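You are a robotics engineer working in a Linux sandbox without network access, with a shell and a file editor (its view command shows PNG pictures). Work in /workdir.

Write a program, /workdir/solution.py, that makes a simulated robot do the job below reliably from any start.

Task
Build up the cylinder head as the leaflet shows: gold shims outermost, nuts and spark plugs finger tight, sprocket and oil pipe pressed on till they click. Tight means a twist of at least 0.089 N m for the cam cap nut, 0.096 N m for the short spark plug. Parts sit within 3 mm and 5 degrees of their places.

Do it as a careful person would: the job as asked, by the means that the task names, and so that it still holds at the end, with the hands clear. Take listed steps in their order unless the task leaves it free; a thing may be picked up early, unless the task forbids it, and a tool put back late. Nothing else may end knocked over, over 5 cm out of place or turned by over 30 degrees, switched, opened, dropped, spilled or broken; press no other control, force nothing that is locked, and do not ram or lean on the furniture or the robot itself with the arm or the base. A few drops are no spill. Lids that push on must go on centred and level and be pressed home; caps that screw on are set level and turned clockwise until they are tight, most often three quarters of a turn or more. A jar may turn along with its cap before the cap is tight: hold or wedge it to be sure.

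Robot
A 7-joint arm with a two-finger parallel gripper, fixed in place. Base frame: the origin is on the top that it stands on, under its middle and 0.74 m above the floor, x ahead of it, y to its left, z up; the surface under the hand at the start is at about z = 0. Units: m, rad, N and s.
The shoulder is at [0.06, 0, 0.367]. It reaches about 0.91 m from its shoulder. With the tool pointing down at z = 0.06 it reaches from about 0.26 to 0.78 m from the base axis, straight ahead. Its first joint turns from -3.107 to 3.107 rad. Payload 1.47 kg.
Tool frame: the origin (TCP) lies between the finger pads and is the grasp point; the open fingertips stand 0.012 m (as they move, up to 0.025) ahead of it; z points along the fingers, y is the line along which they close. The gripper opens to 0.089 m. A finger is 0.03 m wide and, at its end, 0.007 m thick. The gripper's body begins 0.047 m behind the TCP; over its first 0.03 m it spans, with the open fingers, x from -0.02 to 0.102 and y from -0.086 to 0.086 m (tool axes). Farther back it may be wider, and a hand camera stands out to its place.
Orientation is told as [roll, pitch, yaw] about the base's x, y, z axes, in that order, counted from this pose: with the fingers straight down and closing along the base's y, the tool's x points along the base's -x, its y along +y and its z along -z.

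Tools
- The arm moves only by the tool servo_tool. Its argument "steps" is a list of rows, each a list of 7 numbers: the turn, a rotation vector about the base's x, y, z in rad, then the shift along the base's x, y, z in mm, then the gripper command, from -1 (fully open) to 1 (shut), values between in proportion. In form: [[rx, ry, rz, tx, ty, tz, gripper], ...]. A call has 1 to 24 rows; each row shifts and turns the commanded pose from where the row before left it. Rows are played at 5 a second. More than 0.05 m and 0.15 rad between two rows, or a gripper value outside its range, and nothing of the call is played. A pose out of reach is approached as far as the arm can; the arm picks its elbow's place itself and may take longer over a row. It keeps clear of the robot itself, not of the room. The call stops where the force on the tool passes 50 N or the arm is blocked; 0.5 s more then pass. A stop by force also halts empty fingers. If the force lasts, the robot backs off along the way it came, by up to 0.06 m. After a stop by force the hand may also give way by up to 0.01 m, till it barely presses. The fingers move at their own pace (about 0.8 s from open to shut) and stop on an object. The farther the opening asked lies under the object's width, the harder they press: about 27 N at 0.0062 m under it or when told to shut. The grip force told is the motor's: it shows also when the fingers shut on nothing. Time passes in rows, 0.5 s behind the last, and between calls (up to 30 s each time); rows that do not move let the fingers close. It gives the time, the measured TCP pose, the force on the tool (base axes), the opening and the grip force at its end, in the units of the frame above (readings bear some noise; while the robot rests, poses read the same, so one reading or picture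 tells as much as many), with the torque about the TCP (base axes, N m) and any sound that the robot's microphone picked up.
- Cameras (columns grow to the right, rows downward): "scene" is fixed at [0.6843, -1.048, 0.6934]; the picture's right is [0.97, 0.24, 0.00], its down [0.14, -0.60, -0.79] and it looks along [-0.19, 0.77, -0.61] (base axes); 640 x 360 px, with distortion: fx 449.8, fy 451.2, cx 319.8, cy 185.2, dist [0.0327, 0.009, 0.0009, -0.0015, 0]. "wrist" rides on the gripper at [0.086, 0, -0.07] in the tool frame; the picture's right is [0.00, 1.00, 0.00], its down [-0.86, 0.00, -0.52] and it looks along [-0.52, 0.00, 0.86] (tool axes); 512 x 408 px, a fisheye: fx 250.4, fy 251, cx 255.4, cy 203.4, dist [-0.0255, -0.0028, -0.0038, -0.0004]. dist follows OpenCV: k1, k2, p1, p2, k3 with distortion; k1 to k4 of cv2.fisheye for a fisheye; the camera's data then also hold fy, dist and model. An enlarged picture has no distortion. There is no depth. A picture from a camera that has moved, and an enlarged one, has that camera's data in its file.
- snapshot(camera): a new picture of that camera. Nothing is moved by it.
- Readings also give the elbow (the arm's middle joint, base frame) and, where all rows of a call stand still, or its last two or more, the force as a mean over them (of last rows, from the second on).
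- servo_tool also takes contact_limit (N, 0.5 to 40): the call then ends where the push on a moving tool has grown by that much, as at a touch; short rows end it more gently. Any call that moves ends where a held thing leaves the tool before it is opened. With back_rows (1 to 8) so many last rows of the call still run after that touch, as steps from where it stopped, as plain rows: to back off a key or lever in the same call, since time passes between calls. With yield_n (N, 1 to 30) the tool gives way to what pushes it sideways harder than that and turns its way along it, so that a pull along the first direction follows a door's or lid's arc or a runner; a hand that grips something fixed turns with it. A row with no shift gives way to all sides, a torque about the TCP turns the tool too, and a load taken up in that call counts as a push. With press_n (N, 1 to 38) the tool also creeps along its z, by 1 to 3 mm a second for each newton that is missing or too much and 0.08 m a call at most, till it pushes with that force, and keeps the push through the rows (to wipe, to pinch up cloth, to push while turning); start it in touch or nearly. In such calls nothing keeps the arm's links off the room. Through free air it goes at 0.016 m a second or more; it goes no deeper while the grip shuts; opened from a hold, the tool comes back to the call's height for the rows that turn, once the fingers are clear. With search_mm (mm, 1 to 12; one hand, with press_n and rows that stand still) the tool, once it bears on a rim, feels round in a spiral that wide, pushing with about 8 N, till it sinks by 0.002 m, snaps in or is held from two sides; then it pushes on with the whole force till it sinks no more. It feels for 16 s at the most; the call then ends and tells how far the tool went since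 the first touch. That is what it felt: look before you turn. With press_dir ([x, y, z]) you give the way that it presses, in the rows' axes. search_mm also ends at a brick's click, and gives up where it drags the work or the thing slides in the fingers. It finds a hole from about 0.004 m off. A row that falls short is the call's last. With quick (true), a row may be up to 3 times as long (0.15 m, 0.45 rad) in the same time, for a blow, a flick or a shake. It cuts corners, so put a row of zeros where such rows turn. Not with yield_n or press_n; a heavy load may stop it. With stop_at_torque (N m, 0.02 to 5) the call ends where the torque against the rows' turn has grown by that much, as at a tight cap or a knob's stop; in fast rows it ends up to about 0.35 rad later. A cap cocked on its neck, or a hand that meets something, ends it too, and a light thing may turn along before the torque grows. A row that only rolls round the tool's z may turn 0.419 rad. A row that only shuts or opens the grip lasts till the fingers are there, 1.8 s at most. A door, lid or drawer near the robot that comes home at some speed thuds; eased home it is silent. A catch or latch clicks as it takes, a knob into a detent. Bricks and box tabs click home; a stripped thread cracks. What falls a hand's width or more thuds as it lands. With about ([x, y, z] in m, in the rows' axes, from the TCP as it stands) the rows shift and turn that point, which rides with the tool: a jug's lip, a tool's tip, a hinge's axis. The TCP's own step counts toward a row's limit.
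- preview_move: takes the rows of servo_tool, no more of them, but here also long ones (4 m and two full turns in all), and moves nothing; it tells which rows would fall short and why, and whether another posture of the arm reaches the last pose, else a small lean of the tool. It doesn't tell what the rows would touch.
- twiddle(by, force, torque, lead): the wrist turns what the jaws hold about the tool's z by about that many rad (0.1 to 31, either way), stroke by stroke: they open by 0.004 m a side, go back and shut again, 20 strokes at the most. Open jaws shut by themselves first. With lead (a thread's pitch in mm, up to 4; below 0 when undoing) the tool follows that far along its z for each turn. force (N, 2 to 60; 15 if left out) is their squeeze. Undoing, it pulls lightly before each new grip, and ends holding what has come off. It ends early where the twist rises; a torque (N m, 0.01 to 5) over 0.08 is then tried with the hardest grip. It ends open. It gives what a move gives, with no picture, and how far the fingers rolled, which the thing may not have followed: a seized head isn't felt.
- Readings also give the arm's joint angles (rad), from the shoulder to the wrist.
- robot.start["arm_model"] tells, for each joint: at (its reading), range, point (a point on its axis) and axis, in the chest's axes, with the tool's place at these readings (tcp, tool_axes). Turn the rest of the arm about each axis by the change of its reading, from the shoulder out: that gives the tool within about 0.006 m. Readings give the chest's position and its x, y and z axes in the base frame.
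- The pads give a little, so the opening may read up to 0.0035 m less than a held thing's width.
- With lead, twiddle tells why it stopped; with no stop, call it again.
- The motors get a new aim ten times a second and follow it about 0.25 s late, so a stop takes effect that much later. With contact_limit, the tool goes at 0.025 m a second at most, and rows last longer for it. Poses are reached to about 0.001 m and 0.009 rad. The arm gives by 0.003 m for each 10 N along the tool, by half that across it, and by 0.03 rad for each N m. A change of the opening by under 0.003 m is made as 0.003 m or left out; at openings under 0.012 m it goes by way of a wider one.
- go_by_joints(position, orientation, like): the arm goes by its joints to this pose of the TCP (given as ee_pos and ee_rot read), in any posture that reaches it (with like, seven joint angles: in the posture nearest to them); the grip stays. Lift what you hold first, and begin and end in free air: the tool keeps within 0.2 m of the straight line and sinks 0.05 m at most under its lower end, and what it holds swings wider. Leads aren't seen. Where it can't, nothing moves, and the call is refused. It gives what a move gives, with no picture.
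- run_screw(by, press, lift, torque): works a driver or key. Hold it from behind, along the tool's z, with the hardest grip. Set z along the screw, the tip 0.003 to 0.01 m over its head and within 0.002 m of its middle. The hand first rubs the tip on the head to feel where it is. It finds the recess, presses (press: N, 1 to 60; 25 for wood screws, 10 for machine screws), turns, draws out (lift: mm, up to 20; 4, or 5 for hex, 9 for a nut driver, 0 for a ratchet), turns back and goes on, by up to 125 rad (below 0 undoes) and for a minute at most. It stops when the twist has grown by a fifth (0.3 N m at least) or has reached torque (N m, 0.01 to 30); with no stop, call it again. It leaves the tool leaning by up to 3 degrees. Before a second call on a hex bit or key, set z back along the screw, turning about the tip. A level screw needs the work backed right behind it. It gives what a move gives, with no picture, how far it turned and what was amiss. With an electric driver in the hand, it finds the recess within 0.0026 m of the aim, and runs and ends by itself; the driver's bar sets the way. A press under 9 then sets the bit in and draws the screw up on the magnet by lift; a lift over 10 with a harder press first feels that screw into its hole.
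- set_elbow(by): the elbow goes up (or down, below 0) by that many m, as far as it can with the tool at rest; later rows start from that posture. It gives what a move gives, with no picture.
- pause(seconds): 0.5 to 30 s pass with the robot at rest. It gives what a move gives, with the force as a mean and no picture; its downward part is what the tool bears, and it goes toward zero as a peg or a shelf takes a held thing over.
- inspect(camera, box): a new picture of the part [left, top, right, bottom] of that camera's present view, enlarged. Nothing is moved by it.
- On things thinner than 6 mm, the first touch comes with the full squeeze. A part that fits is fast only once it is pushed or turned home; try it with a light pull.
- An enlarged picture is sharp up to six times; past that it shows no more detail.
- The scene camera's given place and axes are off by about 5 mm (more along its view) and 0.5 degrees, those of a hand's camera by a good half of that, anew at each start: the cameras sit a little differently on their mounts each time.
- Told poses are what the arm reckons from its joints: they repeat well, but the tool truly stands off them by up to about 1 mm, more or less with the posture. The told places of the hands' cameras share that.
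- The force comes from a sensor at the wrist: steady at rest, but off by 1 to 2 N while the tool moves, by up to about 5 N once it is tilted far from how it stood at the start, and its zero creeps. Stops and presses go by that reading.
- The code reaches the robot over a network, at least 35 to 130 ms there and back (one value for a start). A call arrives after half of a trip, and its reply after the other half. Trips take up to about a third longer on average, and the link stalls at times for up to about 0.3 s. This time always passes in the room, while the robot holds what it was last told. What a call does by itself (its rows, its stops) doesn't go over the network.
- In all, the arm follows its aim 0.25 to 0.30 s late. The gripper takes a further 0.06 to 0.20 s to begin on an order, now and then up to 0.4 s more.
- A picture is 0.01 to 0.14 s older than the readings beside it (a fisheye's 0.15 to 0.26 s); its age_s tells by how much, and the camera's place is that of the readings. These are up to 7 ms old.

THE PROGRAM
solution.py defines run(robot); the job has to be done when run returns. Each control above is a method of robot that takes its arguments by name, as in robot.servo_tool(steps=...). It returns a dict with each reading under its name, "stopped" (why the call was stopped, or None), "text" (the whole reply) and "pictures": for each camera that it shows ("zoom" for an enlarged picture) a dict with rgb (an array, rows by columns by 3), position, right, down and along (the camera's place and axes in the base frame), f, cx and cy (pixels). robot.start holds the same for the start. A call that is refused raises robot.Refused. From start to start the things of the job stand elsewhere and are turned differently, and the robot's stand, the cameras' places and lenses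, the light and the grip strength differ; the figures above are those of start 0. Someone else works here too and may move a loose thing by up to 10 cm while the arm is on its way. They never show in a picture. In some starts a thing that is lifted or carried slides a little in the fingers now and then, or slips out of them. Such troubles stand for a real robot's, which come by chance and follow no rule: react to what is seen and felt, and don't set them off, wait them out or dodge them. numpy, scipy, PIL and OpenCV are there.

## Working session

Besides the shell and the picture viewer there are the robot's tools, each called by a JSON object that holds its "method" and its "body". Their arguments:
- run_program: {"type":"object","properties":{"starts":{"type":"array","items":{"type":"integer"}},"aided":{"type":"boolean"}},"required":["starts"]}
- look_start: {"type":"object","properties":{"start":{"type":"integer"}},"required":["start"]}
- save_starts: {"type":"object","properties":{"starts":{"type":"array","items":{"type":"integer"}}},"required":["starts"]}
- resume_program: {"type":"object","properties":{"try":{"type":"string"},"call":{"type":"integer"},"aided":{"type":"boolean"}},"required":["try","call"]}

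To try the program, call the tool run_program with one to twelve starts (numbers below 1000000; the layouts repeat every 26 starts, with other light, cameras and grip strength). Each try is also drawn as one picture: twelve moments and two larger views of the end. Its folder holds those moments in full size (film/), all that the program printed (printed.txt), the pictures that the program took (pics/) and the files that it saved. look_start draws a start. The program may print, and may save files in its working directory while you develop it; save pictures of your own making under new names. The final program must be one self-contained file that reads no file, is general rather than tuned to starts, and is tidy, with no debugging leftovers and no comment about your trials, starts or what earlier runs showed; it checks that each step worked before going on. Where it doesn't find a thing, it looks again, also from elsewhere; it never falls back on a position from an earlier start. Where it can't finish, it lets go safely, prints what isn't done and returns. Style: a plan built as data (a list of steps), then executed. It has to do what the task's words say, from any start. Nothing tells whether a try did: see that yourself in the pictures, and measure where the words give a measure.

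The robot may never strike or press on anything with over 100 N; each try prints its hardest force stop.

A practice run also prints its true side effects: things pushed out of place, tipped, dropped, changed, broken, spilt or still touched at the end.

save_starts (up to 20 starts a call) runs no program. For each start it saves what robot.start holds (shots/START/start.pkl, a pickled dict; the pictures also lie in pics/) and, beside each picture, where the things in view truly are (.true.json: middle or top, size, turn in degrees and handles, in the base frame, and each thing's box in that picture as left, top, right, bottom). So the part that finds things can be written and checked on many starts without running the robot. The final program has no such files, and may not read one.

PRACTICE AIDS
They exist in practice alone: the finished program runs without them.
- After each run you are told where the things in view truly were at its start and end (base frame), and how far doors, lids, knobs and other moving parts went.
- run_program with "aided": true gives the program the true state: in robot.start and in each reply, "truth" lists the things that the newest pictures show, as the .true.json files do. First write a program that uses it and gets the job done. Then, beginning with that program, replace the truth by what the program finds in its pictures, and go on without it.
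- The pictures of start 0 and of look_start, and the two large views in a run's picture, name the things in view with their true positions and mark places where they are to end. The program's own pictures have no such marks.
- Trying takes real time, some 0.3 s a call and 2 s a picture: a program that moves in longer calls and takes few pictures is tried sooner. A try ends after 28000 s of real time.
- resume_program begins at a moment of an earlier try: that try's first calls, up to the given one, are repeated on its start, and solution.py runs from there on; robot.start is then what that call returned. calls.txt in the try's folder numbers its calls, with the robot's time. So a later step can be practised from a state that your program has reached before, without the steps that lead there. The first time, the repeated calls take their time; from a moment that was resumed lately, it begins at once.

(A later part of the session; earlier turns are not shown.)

```bash
cd /workdir; ls runs | tail -20; wc -l src/*
```

```text
032_start17
032_start5
032_start6
032_start8
033_start10
033_start11
033_start12
033_start15
033_start18
033_start20
033_start22
033_start9
034_start12
034_start14
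034_start15
034_start18
034_start23
034_start24
034_start25
034_start7
   213 src/10_geometry.py
    69 src/20_models.py
   155 src/25_kinds.py
   257 src/30_vision.py
   264 src/40_hand.py
   109 src/45_find.py
   141 src/47_parts.py
   186 src/50_bench.py
   291 src/55_scout.py
   269 src/60_grasp.py
   304 src/70_fitter.py
  2258 total
```

```bash
cd /workdir; cat dev/dl.sh; dev/dl.sh 034_start7 170 | tail -120
```

```text
#!/bin/sh
grep "DROP\|SEARCH\|PRINT\|FAILED\|gauge.*LOST\|left the\|Trace\|Error\|END\|stock\|hardest\|heard: [tc]\|DOWN" /workdir/runs/$1/log.txt | grep -v "dropped on purpose" | sed 's/the commanded pose is now the measured one//' | cut -c1-${2:-200}
  40.9 stock cap(-293,149,23 z1.0) cap(-233,113,24 z1.0) nut(-351,92,6 z-0.0) plug(151,-69,24 z0.1) nut(-360,57,6 z1.0) nut(-149,-103,21 z1.0) nut(132,183,6 z1.0) tapp(-1
 338.7    said ['stopped in row 7: the held thing left the tool; '] at (252.4,-48.9,109.2) F (0.0,-0.3,-0.2) w0.0
 338.7 PRINT plug at (-50, -64): it slipped out of the fingers
 346.0 stock cap(-293,149,23 z1.0) cap(-233,113,24 z1.0) nut(-351,92,6 z-0.0) nut(-360,57,6 z1.0) nut(-149,-103,21 z1.0) nut(132,183,6 z1.0) plug(193,-12,24 z0.0) plug(21
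 362.7    said ['heard: thud', 'stopped in row 5: the held thing left the tool; '] at (0.3,4.6,180.8) F (-0.4,-0.3,-0.3) w0.0
 362.7 PRINT camshaft at (0, 0): it slipped out of the fingers
 389.6 SEARCH camshaft False (19.0,0.0,114.1)z0.00 pics 73 -0.22/0.13(20.0,33.0,98.9) -0.24/0.14(-36.4,38.6,95.4) -0.25/0.13(34.0,35.0,107.2)  TRUE-est(-5.5,90.9,-85.1) t
 426.1 stock cap(-293,149,23 z1.0) cap(-233,113,24 z1.0) nut(-351,92,6 z-0.0) nut(-360,57,6 z1.0) nut(-149,-103,21 z1.0) nut(132,183,6 z1.0) plug(193,-12,24 z0.0) plug(21
 426.1   gauge views 0 best 0.46 head 0.81/0.80/0.66/0.76/0.78/0.71/0.81 LOST
 426.1 PRINT camshaft at (0, 0): it is not on its seat
 441.5 PRINT camshaft at (0, 0): there is no way to take the camshaft
 478.2 PRINT camshaft at (0, 0): there is no way to take the camshaft
 516.0 PRINT camshaft at (0, 0): there is no way to take the camshaft
 552.7 PRINT camshaft at (0, 0): there is no way to take the camshaft
 590.5 PRINT camshaft at (0, 0): there is no way to take the camshaft
 627.2 PRINT camshaft at (0, 0): there is no way to take the camshaft
 664.0 PRINT camshaft at (0, 0): there is no way to take the camshaft
 700.7 PRINT camshaft at (0, 0): there is no way to take the camshaft
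 737.4 PRINT camshaft at (0, 0): there is no way to take the camshaft
 775.3 PRINT camshaft at (0, 0): there is no way to take the camshaft
 812.0 PRINT camshaft at (0, 0): there is no way to take the camshaft
 848.7 PRINT camshaft at (0, 0): there is no way to take the camshaft
 885.4 PRINT camshaft at (0, 0): there is no way to take the camshaft
 922.3 PRINT camshaft at (0, 0): there is no way to take the camshaft
 959.5 PRINT camshaft at (0, 0): there is no way to take the camshaft
 996.2 PRINT camshaft at (0, 0): there is no way to take the camshaft
1033.0 PRINT camshaft at (0, 0): there is no way to take the camshaft
1070.7 PRINT camshaft at (0, 0): there is no way to take the camshaft
1070.7 PRINT Stopped: too many tries came to nothing.
1101.6 PRINT Not done: camshaft at (0, 0); cap at (-50, 0); cap at (50, 0); nut at (-50, -23); nut at (-50, 23); nut at (50, -23); nut at (50, 23); spacer at (108, 0); sp
1101.6 END real 2293s
```

```bash
cd /workdir; cat src/70_fitter.py
```

```text
# ---------------------------------------------------------------- taking, fitting and fastening

TRIES = 20
NUDGES = (0, 0, 0), (0, 1.3, 0), (0, -1.3, 0), (1.3, 0, 0), (-1.3, 0, 0)    # how far beside the way in one try after another aims
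SINK = 0.8      # how much deeper than the pinch the hand is sent, as it ends a little short
LEAD, TIGHT = 1.25, 0.13    # the threads' pitch in mm, and the twist to end at in N m


class Fitter:
    def __init__(self, robot):
        self.hand = Hand(robot)
        self.bench = Bench(self.hand)
        self.scout, self.planner = Scout(self.bench), Planner(self.bench)
        self.troubles = (Setback, robot.Refused, ValueError, cv2.error)     # the last two: a picture with nothing in it to fit
        self.move = None

    def is_done(self, step):
        return (step.part is not None and step.has_reached(self.bench.head, step.part.pose, HOME)
                and (step.fast or not (step.thread or step.clicks)))

    def persist(self, step, work, is_done):
        """Works till it is done and the hand is empty, and sets things right after each setback. Tells whether it got there."""
        for _ in range(TRIES):
            try:
                self.recover(step)
                if not is_done(step):
                    work(step)
            except self.troubles as trouble:
                print(f"{step}: {trouble}")
                self.planner.shunned += [self.move.pick.tool, self.move.put.tool] if self.move else []
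            if is_done(step) and not self.bench.held:
                return True
        return False

    def carry_out(self, step, later_steps):
        for later in later_steps if step.overhangs else ():
            self.persist(later, self.move_aside, lambda later: not self.overhung(later.kind))
        self.hand.heard_click = False
        if not self.persist(step, self.work_on, self.is_done):
            raise DeadEnd("too many tries came to nothing")

    def overhung(self, kind):
        return [part for part in self.bench.parts
                if part.kind is kind and OVERHANG.distance(apply(inv(self.bench.head), part.centre[None]))[0] < 0]

    def move_aside(self, step):
        part = self.overhung(step.kind)[0]
        if part.looks or self.scout.verify(part):
            self.pick_up(part, self.planner.move_aside(part, step))
            self.set_down(self.move.put, self.move.put.tool @ self.move.in_hand)

    def work_on(self, step):
        """Takes a part once, and brings it as near to the end of the step as that grip allows."""
        part = step.part or self.scout.loose_part(step.kind)
        move = self.planner.move_for(part, step)
        self.pick_up(part, move)
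        if not move.to_seat:
            step.part, part.fitted = None, False
            self.set_down(move.put, move.put.tool @ move.in_hand)
            return
        self.insert(step)
        to_screw = step.thread and self.present_hold().axial
        if to_screw:
            self.check_thread(step)
        step.part, part.fitted = part, True
        if step.clicks and not step.pressed_free:
            step.fast = self.click(step)
        if to_screw:
            step.fast = self.screw(step)
        self.let_go(move.put)
        self.scout.gauge(step)
        if step.pressed_free and step.has_reached(self.bench.head, part.pose, step.play):
            self.press(step)

    def pick_up(self, part, move):
        hand, bench, self.move = self.hand, self.bench, move
        part.troubles += 1
        if move is None:
            part.looks = 0
            raise Setback(f"there is no way to take the {part.kind.name}")
        way, out = move.pick.way, unit(move.pick.way)
        bench.travel(pose(way) @ move.pick.tool, move.pick.opening)
        if not self.scout.track(part) and part.looks < 2 and not part.fitted:
            self.scout.verify(part)
            raise Setback("it is not as it was")
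        tool = part.pose @ inv(move.in_hand)
        if distance(tool, move.pick.tool) > 2.5 and not self.planner.room(tool, move.hold, bench.obstacles([part]), way):
            raise Setback("it has shifted")
        hand.line(pose(way) @ tool)
        hand.advance(pose(-SINK * out) @ tool, 10, 5)
        reached = (hand.tool[:3, 3] - tool[:3, 3]) @ out < 2
        if not (reached and self.grip(part, tool)):
            bench.held, is_void = None, hand.opening < 2
            hand.set_opening(move.pick.opening)
            hand.line(pose(way) @ tool)
            part.looks = 0
            if not reached:
                self.scout.search_near(part.centre)
            elif is_void and part.troubles > 2 and not part.fitted:
                self.scout.disbelieve(part)
            raise Setback("the fingers did not get it" if reached else "the fingers met something")
        if not part.fitted:
            hand.follow([pose(share * way + lift * EZ) @ hand.aim for share, lift in ((0.2, 2), (1, 2), (1, 10))])
            self.check_held()

    def grip(self, part, tool):
        """Shuts the fingers. They have the part if they stop at its width, or wider on a part that is seen to lie skewed in them."""
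        hand, bench, hold = self.hand, self.bench, self.move.hold
        hand.set_opening(0)
        for aside in np.copysign(1, apply(inv(hand.tool), tool[:3, 3])[0]) * np.array([1.6, -3.2]) if part.kind.snug else ():
            if hand.opening > hold.width + 2.5:
                hand.set_opening(hand.opening + 6)
                hand.line(hand.aim @ shift(aside), rests=1)
                hand.set_opening(0)
        if not -3.5 < hand.opening - hold.width < hold.skew + 2.5:
            return False
        offset = apply(inv(hand.tool), tool[:3, 3])
        bench.held, bench.in_hand = part, shift(offset[0], 0, offset[2]) @ self.move.in_hand
        return self.scout.sight_grip() or hand.opening < hold.width + 2.5

    def present_hold(self):
        return replace(self.move.hold, tool=inv(self.bench.in_hand))

    def has_lost_hold(self):
        return self.hand.opening < self.move.hold.width - 4.5

    def check_held(self):
        if self.has_lost_hold():
            raise Setback("it slipped out of the fingers")

    def check_slide(self, step):
        """A part that has slid in the fingers must still leave them room at the seat, and a screwed one be held square."""
        bench, move, hold = self.bench, self.move, self.present_hold()
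        if distance(bench.in_hand, move.in_hand) > 2.5 or np.linalg.norm(rotvec_between(bench.in_hand, move.in_hand)) > 0.07:
            tool = step.correction(move.put.tool @ bench.in_hand, move.put.tool @ move.in_hand) @ move.put.tool
            if step.thread and not step.stands and not hold.axial or not self.planner.room(tool, hold, bench.obstacles()):
                raise Setback("it has slid in the fingers")

    def set_down(self, stance, goal):
        """Sets the held part down at that pose."""
        hand, bench, part = self.hand, self.bench, self.bench.held
        bench.travel(pose(stance.way) @ goal @ inv(bench.in_hand))
        self.check_held()
        self.scout.sight_slip(hand.picture(apply(hand.tool @ bench.in_hand, part.kind.shape.centre), part.kind.shape.radius + 15))
        tool = goal @ inv(bench.in_hand)
        hand.line(pose(0.4 * stance.way) @ tool)
        hand.advance(shift(z=-2) @ tool, 3, 4)
        self.let_go(stance)
        part.looks = 0
        if stance is not self.move.pick:
            part.pose = settled(part.kind, part.pose, bench.head)

    def let_go(self, stance):
        hand, bench = self.hand, self.bench
        bench.held.pose = hand.tool @ bench.in_hand
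        bench.held = None
        if hand.command > 0.99:
            hand.set_opening(stance.opening)
        hand.line(pose(stance.way) @ hand.aim, rests=1)

    def insert(self, step):
        """Brings the held part in as far as it goes without being screwed or clicked."""
        hand, bench = self.hand, self.bench
        if step.part and step.has_reached(bench.head, step.part.pose, step.engage) and self.push_in(step, bench.head):
            return
        step.part, bench.held.fitted = None, False
        for nudge in NUDGES:
            self.back_out(step)
            T = nearest_to(self.move.put.tool @ bench.in_hand, step.pose_at(bench.head, step.standoff) @ step.kind.symmetries)
            bench.travel(step.correction(self.move.put.tool @ bench.in_hand, T) @ self.move.put.tool)
            if self.push_in(step, self.line_up(step, step.axes(bench.head) @ nudge * step.guided)):
                return
        raise Setback("it does not go in")

    def line_up(self, step, nudge):
        """Brings the held part square before its seat, just short of touching. Gives the head frame as seen from there."""
        for _ in range(4):
            self.check_held()
            head, T = self.scout.sight_seat(step)
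            self.check_slide(step)
            goal = nearest_to(T, pose(nudge) @ step.pose_at(head, step.engage + 3) @ step.kind.symmetries)
            gap, aside = step.gap_of(pose(nudge) @ head, T)
            self.hand.line(step.correction(T, goal) @ self.hand.aim, 15, rests=1)
            if gap < step.engage + 6 and aside < 0.8:
                break
        return head

    def push_in(self, step, head):
        hand, bench, out, free_force = self.hand, self.bench, step.out(head), self.hand.force

        def gap():
            return step.gap_of(head, hand.tool @ bench.in_hand)[0]

        goal = pose(-out * (max(gap() - step.thread, 0) + 2)) @ hand.aim
        for _ in range(4):
            before = gap()
            hand.line(goal, 3 if step.engage > 10 else 1.5, contact_limit=step.push)
            if gap() < step.thread + step.play or before - gap() < 1:
                break
        if gap() > step.thread + step.play and step.feels:
            hand.follow([], rests=2, press_n=10, search_mm=3, press_dir=(-out).tolist())
            hand.aim = hand.tool
        hand.ease(free_force)
        self.check_held()
        short, aside = step.gap_of(head, hand.tool @ bench.in_hand)
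        if short > step.engage + 2 and step.guided:     # it touched early, so it hangs lower in the fingers than it seemed
            bench.in_hand = pose(-min(short - step.engage, 5) * out @ hand.tool[:3, :3]) @ bench.in_hand
        return short < step.thread + step.play and aside < 4.5

    def back_out(self, step):
        gap, aside = step.gap_of(self.bench.head, self.hand.tool @ self.bench.in_hand)
        if -20 < gap < step.standoff and aside < 12:
            self.hand.line(pose(step.out(self.bench.head) * (step.standoff - gap)) @ self.hand.aim, 10)

    def click(self, step):
        """Pushes on, harder each time, till the part is heard to click."""
        hand, out, free_force = self.hand, step.out(self.bench.head), self.hand.force
        stiffness = 1.4 + 1.6 * (out @ hand.tool[:3, 2]) ** 2
        for force in step.clicks:
            if not hand.heard_click:
                hand.line(pose(-out * (force / stiffness + 3)) @ hand.aim, 1.5, contact_limit=force)
                hand.ease(free_force)
        return hand.heard_click

    def press(self, step):
        hand, stance = self.hand, self.planner.to_press(step.part)
        if stance is None:
            raise Setback("there is no way to press it")
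        self.bench.travel(pose(stance.way) @ stance.tool, 0)
        hand.line(shift(z=6) @ stance.tool)
        hand.advance(shift(z=-3) @ stance.tool, 2, 3)
        step.fast = self.click(step)
        hand.line(pose(stance.way) @ stance.tool, rests=1)
        self.scout.gauge(step)

    def check_thread(self, step):
        """A part that sits on its thread can't be slid along it; a nut that can is upside down."""
        hand, bench, part = self.hand, self.bench, self.bench.held
        start, free_force = hand.tool, hand.force
        is_deep = step.gap_of(bench.head, start @ bench.in_hand)[0] < step.thread - 2.5
        hand.line(pose(step.out(bench.head) * (5 if is_deep else -5)) @ hand.aim, 1, rests=1, contact_limit=4.5)
        if distance(hand.tool, start) < 3.5:
            hand.ease(free_force)
            return
        if part.kind.twin is not None:
            part.pose, bench.in_hand = part.pose @ part.kind.twin, bench.in_hand @ part.kind.twin
        step.part, part.fitted = None, False
        raise Setback("it does not catch the thread")

    def screw(self, step):
        """Turns the part till the twist rises. Short of the thread's end, that counts only if it recurs with the fingers higher up."""
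        hand, part, has_risen = self.hand, step.part, False
        lowest, left = (step.pose_at(self.bench.head, 0) @ self.move.hold.tool)[2, 3], max(step.thread - part.screwed, 0)
        for _ in range(5):
            had_risen, (rolled, has_risen) = has_risen, hand.twiddle(min(left / LEAD * 2 * PI + 6, 25), TIGHT, LEAD)
            part.screwed += rolled / (2 * PI) * LEAD
            left = max(step.thread - part.screwed, 0)
            if has_risen and (left < 0.2 or had_risen and rolled < 1):
                return True
            hand.line(shift(z=np.clip(lowest + left + has_risen - hand.aim[2, 3], 0, 3)) @ hand.aim, rests=1)
        return False

    def recover(self, step):
        """Empties the hand after a try that came to nothing."""
        hand, bench, part = self.hand, self.bench, self.bench.held
        if part is None:
            return
        hand.aim = hand.tool
        if self.has_lost_hold():
            self.let_go(Stance(hand.tool, 20, 0, HOVER * EZ))
            self.scout.trace_dropped(part, step)
        elif part.fitted:
            self.let_go(self.move.pick)
        else:
            self.back_out(step)
            self.scout.find_head_again()
            put = self.planner.put_away(part, self.present_hold(), step)
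            self.set_down(put or self.move.pick, put.tool @ bench.in_hand if put else part.pose)

    def withdraw(self, step):
        """Leaves the hand empty and well above the work."""
        for _ in range(3):
            try:
                self.recover(step)
                self.hand.line(shift(z=max(0, 260 - self.hand.aim[2, 3])) @ self.hand.aim)
                return
            except self.troubles as trouble:
                print(f"{step}: {trouble}")


def run(robot):
    plan, fitter = build_plan(), Fitter(robot)
    step = plan[0]
    try:
        fitter.scout.find_head()
        fitter.scout.survey()
        for k, step in enumerate(plan):
            fitter.carry_out(step, plan[k + 1:])
    except (DeadEnd, *fitter.troubles) as trouble:
        print(f"Stopped: {trouble}.")
    fitter.withdraw(step)
    undone = [str(step) for step in plan if not fitter.is_done(step)]
    print("Not done: " + "; ".join(undone) if undone else "The cylinder head is built up.")
```

```bash
cd /workdir; cat src/60_grasp.py
```

```text
# ---------------------------------------------------------------- choosing how to take a part and where to put it

HOVER = 40.0
LEAN_RANGE, LEAST_HANDY_LEAN = np.radians((-52, 63)), np.radians(-36)
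# Room beside each pad, distance of the hand from other things, and the dislike of having no more than that.
ROOMS = ((2.0, -4.0, 3.0), (2.5, 0.3, 1.0), (4.0, 1.2, 0.25), (5.0, 3.0, 0.0))
SET_DOWN_COST, AWKWARD = 1.2, 2.5


@dataclass(eq=False)
class Hold:
    tool: np.ndarray    # in the part's frame
    width: float
    cost: float = 0.0
    skew: float = 0.0   # how much wider than that the part is until the pads have turned it square

    def boxes(self, gap):
        return hand_boxes(self.width, self.width + self.skew + 2 * gap)

    @property
    def axial(self):
        return abs(self.tool[2, 2]) > 0.997 and np.hypot(*apply(self.tool, (0, 0, 20))[:2]) < 2.2


@dataclass
class Stance:
    tool: np.ndarray
    opening: float
    cost: float
    way: np.ndarray     # from there to where the hand hovers before and after


@dataclass
class Move:
    hold: Hold
    pick: Stance
    put: Stance
    in_hand: np.ndarray     # the part in the tool frame
    to_seat: bool = False

    @property
    def cost(self):
        return self.hold.cost + self.pick.cost + self.put.cost


@lru_cache
def holds_of(kind):
    """Every way of pinching the part in which nothing but the pads touches it."""
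    holds = []
    for point, closing, width, dislike in kind.pinches:
        frame = pose(point) @ turn(align(EY, closing) if closing[1] > -1 else PI * EZ)
        boxes = hand_boxes(width + 1.5, width + 1.5)
        for swing, aside, bite in itertools.product(headings(360, 10), (0, -6, 6, -11, 11), kind.bites):
            tool = frame @ rot_y(swing) @ shift(-aside, 0, bite - finger_reach(width))
            if not touches(boxes, apply(inv(tool), kind.shape.skin), 0 * HAND_MARGINS):
                holds.append(Hold(tool, width, dislike + 0.003 * aside ** 2 + 0.02 * (max(kind.bites) - bite)))
    return holds


def retreat_of(tool):
    """The way out of a pinch: as nearly upward as the pads allow."""
    return unit(EZ - tool[2, 1] * tool[:3, 1])


def settled(kind, T, head):
    """How a part that is let go at that pose comes to lie."""
    up = T[:3, :3] @ kind.ups[np.argmax(kind.ups @ T[2, :3])]
    weight = apply(T, kind.shape.balance)
    return shift(*weight[:2], ground(apply(inv(head), weight))) @ resting(kind.shape, turn(align(up, EZ)) @ pose(rotation=T[:3, :3]))


class Planner:
    def __init__(self, bench):
        self.bench, self.arm = bench, bench.arm
        self.shunned = []   # tool poses at which something went wrong

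    def ranked(self, tools, extra=0.0):
        """The tool poses that the arm may well reach, the handiest first: (cost, pose)."""
        x, y, z, place = np.moveaxis(tools[:, :3], -1, 0)
        lean, bank = np.arctan2(x[:, 2], -z[:, 2]), np.arcsin(y[:, 2].clip(-1, 1))
        wrist = (place - 200 * z - self.arm.shoulder)[:, :2]
        side = np.abs(wrap(heading_of(y.T) + PI / 2 - heading_of(wrist.T)))
        stretch = self.arm.stretch(tools)
        cost = extra + lean ** 2 * np.where(lean < 0, 1.6, 0.8) + 5 * bank ** 2 + 0.04 * side ** 2
        cost += 2 * (side - 2.6).clip(0) + 6 * (stretch - 0.92).clip(0) + (lean < LEAST_HANDY_LEAN)
        for T in self.shunned:
            cost += 0.8 * np.exp(-(((tools - T)[:, :3] / (0.5, 0.5, 0.5, 15)) ** 2).sum((1, 2)))
        valid = ((LEAN_RANGE[0] < lean) & (lean < LEAN_RANGE[1]) & (np.abs(bank) < 0.7) & (side < 3.0)
                 & (stretch < FULL_STRETCH) & (np.linalg.norm(wrist, axis=1) > NEAREST_WRIST))
        return [(cost[k], tools[k]) for k in np.argsort(cost) if valid[k]]

    def room(self, tool, hold, cloud, way=None, way_in=np.zeros(3)):
        """The best stance at the pose that the hand can get to and leave that way (else upward), and get to from `way_in`."""
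        stance, way = None, HOVER * retreat_of(tool) if way is None else way
        path = [s * way for s in (0, 0.3, 0.6, 1)] + [way + 40 * EZ] + [way_in, way_in / 2] * int(way_in.any())
        for gap, margin, dislike in ROOMS:
            boxes = hold.boxes(gap)
            if not all(self.bench.is_clear(pose(offset) @ tool, boxes, cloud, margin, min(margin, 0.3)) for offset in path):
                break
            stance = Stance(tool, hold.width + hold.skew + 2 * gap, dislike, way)
        return stance

    def comes_free(self, part, way, cloud):
        """Whether the part, taken out that way and then upward, gets past what hangs over it. It slides off a stud."""
        shape = part.kind.shape
        roof = cloud[cloud[:, 2] > apply(part.pose, shape.corners)[:, 2].max() + 1]
        roof = roof[np.linalg.norm((roof - part.centre)[:, :2], axis=1) < shape.radius + np.linalg.norm(way[:2])]
        roof = roof[nearness(roof, [(STUDS, self.bench.head)]) > 0.5]
        path = [s * way for s in (0.3, 0.6, 1)] + [way + z * EZ for z in (12, 24, 36, 48)]
        return part.fitted or not any((shape.distance(apply(inv(part.pose), roof - offset)) < 0).any() for offset in path)

    def room_to_take(self, part, tool, hold, cloud):
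        """The best stance for lifting the part; a hand that leans far may instead draw it back from under something."""
        stances = [self.room(tool, hold, cloud)]
        if tool[2, 2] > -0.8 and (stances[0] is None or stances[0].cost > 1 or not self.comes_free(part, stances[0].way, cloud)):
            back = np.cross(tool[:3, 1], retreat_of(tool))
            drawn = self.room(tool, hold, cloud, -55 * back * np.sign(back @ tool[:3, 2]) + 6 * retreat_of(tool))
            stances.append(drawn and replace(drawn, cost=drawn.cost + 0.8))
        return min((stance for stance in stances if stance and self.comes_free(part, stance.way, cloud)), key=lambda s: s.cost, default=None)

    def best_stance(self, ranked, part, hold, cloud, limit, taking=False, way_in=np.zeros(3), dislike=lambda T: 0):
        best, screens = None, [(shape, inv(T)) for shape, T in self.bench.bodies([part]) if shape.radius > 100]
        for cost, tool in ranked:
            if cost >= limit:
                break
            stance = self.room_to_take(part, tool, hold, cloud) if taking else self.room(tool, hold, cloud, way_in=way_in)
            if stance:
                hover = pose(stance.way) @ tool
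                points, eye = apply(tool @ inv(hold.tool), part.kind.shape.core[:8]), apply(hover, CAMERA[:3, 3])
                hidden = np.any([shape.hides(apply(S, points), apply(S, eye)) for shape, S in screens], axis=0)
                stance.cost += cost + 1.2 * hidden.mean() * (not way_in.any())
                stance.cost += stance.cost < limit and dislike(tool @ inv(hold.tool))
                if stance.cost < limit and all(self.bench.posture(T, cloud) is not None for T in (tool, hover, pose(way_in) @ tool)):
                    best, limit = stance, stance.cost
        return best

    def choose(self, part, holds, puts_for, limit=np.inf, **terms):
        """The cheapest move; `puts_for` ranks the tool poses at which a hold may put the part."""
        cloud, options, best = self.bench.obstacles([part]), [], None
        for hold in holds:
            picks = self.ranked(part.pose @ part.kind.symmetries @ hold.tool)
            puts = picks and puts_for(hold)
            if puts:
                options.append((hold.cost + picks[0][0] + puts[0][0], hold, picks, puts))
        for least, hold, picks, puts in sorted(options, key=lambda option: option[0]):
            if least >= limit:
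                break
            pick = self.best_stance(picks, part, hold, cloud, limit - hold.cost - puts[0][0], taking=True)
            put = pick and self.best_stance(puts, part, hold, cloud, limit - hold.cost - pick.cost, **terms)
            if put:
                best = Move(hold, pick, put, inv(pick.tool) @ part.pose)
                limit = best.cost
        return best

    def move_for(self, part, step):
        """Straight to the seat where that is handy, else first to a better place or attitude on the bench."""
        direct = self.to_seat(part, step)
        if direct and (part.fitted or len(part.kind.homes) == 1 or direct.cost < AWKWARD + part.troubles):
            return direct
        return self.move_aside(part, step, direct)

    def move_aside(self, part, step, rival=None):
        move = self.to_bench(part, step, holds_of(part.kind), rival) or rival
        if move is None or move.pick.cost > AWKWARD:
            move = self.to_bench(part, step, self.odd_holds(part), move) or move
        return move

    def odd_holds(self, part):
        """Shallow and skewed pinches, for a part that lies where the plain ones can't get it."""
        kind, holds, rng = part.kind, [], np.random.default_rng(part.troubles)
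        skin, cloud = apply(part.pose, kind.shape.skin), self.bench.obstacles([part])
        for _ in range(20000):
            point, closing, width, dislike = kind.pinches[rng.integers(len(kind.pinches))]
            frame = part.pose @ rng.choice(kind.symmetries) @ pose(point)
            closing = frame[:3, :3] @ closing
            skew, lean, aside, bite = rng.uniform((-0.7, LEAST_HANDY_LEAN, -13, 2.5), (0.7, 0.9, 13, 6))
            heading = heading_of(closing) + rng.choice((-PI / 2, PI / 2)) + skew * abs(skew) / 0.7
            tool = pose(frame[:3, 3]) @ downward(heading, lean) @ shift(-aside, 0, bite - finger_reach(width))
            if abs(closing[2]) < 0.4 and self.ranked(tool[None]):
                x, y, z = apply(inv(tool), skin).T
                span = 2 * np.abs(y[(np.abs(x) < 16) & (z < finger_reach(width) + 1)]).max(initial=width / 2)
                hold = Hold(inv(part.pose) @ tool, width, dislike + 0.003 * aside ** 2 + 0.2 * (6 - bite) + 2 * skew ** 2, span - width)
                if span < 80 and self.room_to_take(part, tool, hold, cloud):
                    holds.append(hold)
            if len(holds) == 200:
                break
        return holds

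    def to_seat(self, part, step, limit=np.inf):
        bench, holds = self.bench, holds_of(part.kind)
        if step.thread and (part.fitted or not step.stands):
            cloud, home = bench.obstacles([part]), step.pose_at(bench.head, -2)
            holds = [hold for hold in holds if hold.axial and all(
                bench.is_clear(T, hold.boxes(4), cloud, -1, 0) for T in home @ rolls(12) @ hold.tool)]
        seats = step.pose_at(bench.head, step.thread + step.play - 1.5) @ rolls(ROUND if step.thread else step.kind.spins)
        move = self.choose(part, holds, lambda hold: self.ranked(seats @ hold.tool), limit, way_in=step.out(bench.head) * step.standoff)
        return move and replace(move, to_seat=True)

    def to_press(self, part):
        """The stance in which the shut fingertips bear on the top of a fitted part."""
        hold = Hold(shift(z=part.kind.shape.corners[:, 2].max() + finger_reach(0)) @ INVERTED, 0)
        return self.best_stance(self.ranked(part.pose @ rolls(4) @ hold.tool), part, hold, self.bench.obstacles([part]), np.inf)

    def to_bench(self, part, step, holds, rival):
        """A move, cheaper than the rival, that sets the part down on a free spot, as nearly in its final attitude as may be."""
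        if not part.kind.rests:
            return None
        spots, top, cloud, known = self.free_spots(part), step.seat[2, :3], self.bench.obstacles([part]), {}

        def dislike(T):
            T = settled(part.kind, T, self.bench.head)
            key = tuple(np.r_[apply(T, part.kind.shape.balance) / 20, 5 * T[:3, :3] @ top].round())
            if key not in known:
                known[key] = 0 if abs(T[2, :3] @ top) > 0.5 else self.cost_of_lying(part, T, step, cloud)
            return known[key]

        limit = rival.cost if rival else np.inf
        return self.choose(part, holds, lambda hold: self.bench_puts(part, hold, spots, top), limit, dislike=dislike)

    def cost_of_lying(self, part, T, step, cloud):
        """How hard it is to go on with a part that is left lying at that pose: it must be stood up, or go straight to its seat."""
        top = step.seat[2, :3]
        if (part.kind.ups @ top).max() < 0.5:
            before, part.pose = part.pose, T
            onward, part.pose = self.to_seat(part, step, AWKWARD - 0.3), before
            return 0 if onward else AWKWARD
        probe = pose(apply(T, part.kind.shape.centre) + 3 * EZ) @ downward(heading_of(T[:3, :3] @ top), -0.5) @ shift(z=-25)
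        handy = self.ranked(probe[None])
        is_open = handy and handy[0][0] < 0.8 and self.room(probe, Hold(probe, 30), cloud)
        return 0 if is_open and self.bench.posture(probe, cloud) is not None else np.inf

    def put_away(self, part, hold, step):
        """Where a part that is in the hand may be set down; None for one that is better put back."""
        puts = [] if len(part.kind.homes) == 1 else self.bench_puts(part, hold, self.free_spots(part), step.seat[2, :3])
        return self.best_stance(puts, part, hold, self.bench.obstacles([part]), np.inf)

    def bench_puts(self, part, hold, spots, top):
        """Ranked tool poses that set the part down. It may be let go leaning by less than would topple it."""
        kind, found = part.kind, []
        frames = np.array([pose(spot) @ roll for spot in spots for roll in rolls(ROUND)]).reshape(-1, 4, 4)
        turns, corners = np.arccos((kind.ups @ top).clip(-1, 1)), corners_of(hold.boxes(4))
        for (x, y, z), still_to_turn in zip(kind.ups @ hold.tool[:3, :3], turns - turns.min()):
            lean = np.arctan2(x, -z)
            for left in np.radians((0, 10, 20, 28)) if abs(y) < 0.05 else ():
                tool = downward(0, lean - np.sign(lean) * left)
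                tool = pose(resting(kind.shape, tool @ inv(hold.tool))[:3, 3] - (tool @ inv(hold.tool))[:3, 3]) @ tool
                if left <= abs(lean) and (apply(tool, corners)[:, 2] > np.repeat(HAND_MARGINS, 8) + 1).all():
                    found += self.ranked(frames @ tool, 3 * left ** 2 + 4 * still_to_turn + SET_DOWN_COST)
        return sorted(found, key=lambda put: put[0])

    def free_spots(self, part):
        """A few places with room all round, well within reach and near the part."""
        bench = self.bench
        local = grid((-420, 421), (-100, 230), 0, 15).reshape(-1, 3)
        local[:, 2] = ground(local)
        around = box((-1, 1), (-1, 1), (0,)) * (part.kind.shape.radius + 12)
        local = local[(ground(local[:, None] + around) == local[:, 2:]).all(1) & (OVERHANG.distance(local) > 15)]
        places, cloud = apply(bench.head, local), bench.obstacles([part])
        room = cKDTree(cloud[cloud[:, 2] > BOARD_TOP + 1, :2]).query(places[:, :2])[0] - part.kind.shape.radius
        reach = np.linalg.norm((places - self.arm.shoulder)[:, :2], axis=1)
        cost = (np.linalg.norm(places - part.centre, axis=1) / 400 / max(part.troubles, 1) + (60 - room).clip(0) / 20 + (130 - room).clip(0) / 200
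                + (np.abs(reach - 500) - 120).clip(0) / 50 + (local[:, 2] == 0) * (0.4 + (-40 - local[:, 1]).clip(0) / 50))
        spots = []
        for k in np.argsort(cost):
            is_apart = all(np.linalg.norm(places[k] - spot) > 50 + 25 * len(spots) for spot in spots)
            if len(spots) < 6 and room[k] > 20 and reach[k] > 280 and is_apart:
                spots.append(places[k])
        return spots
```

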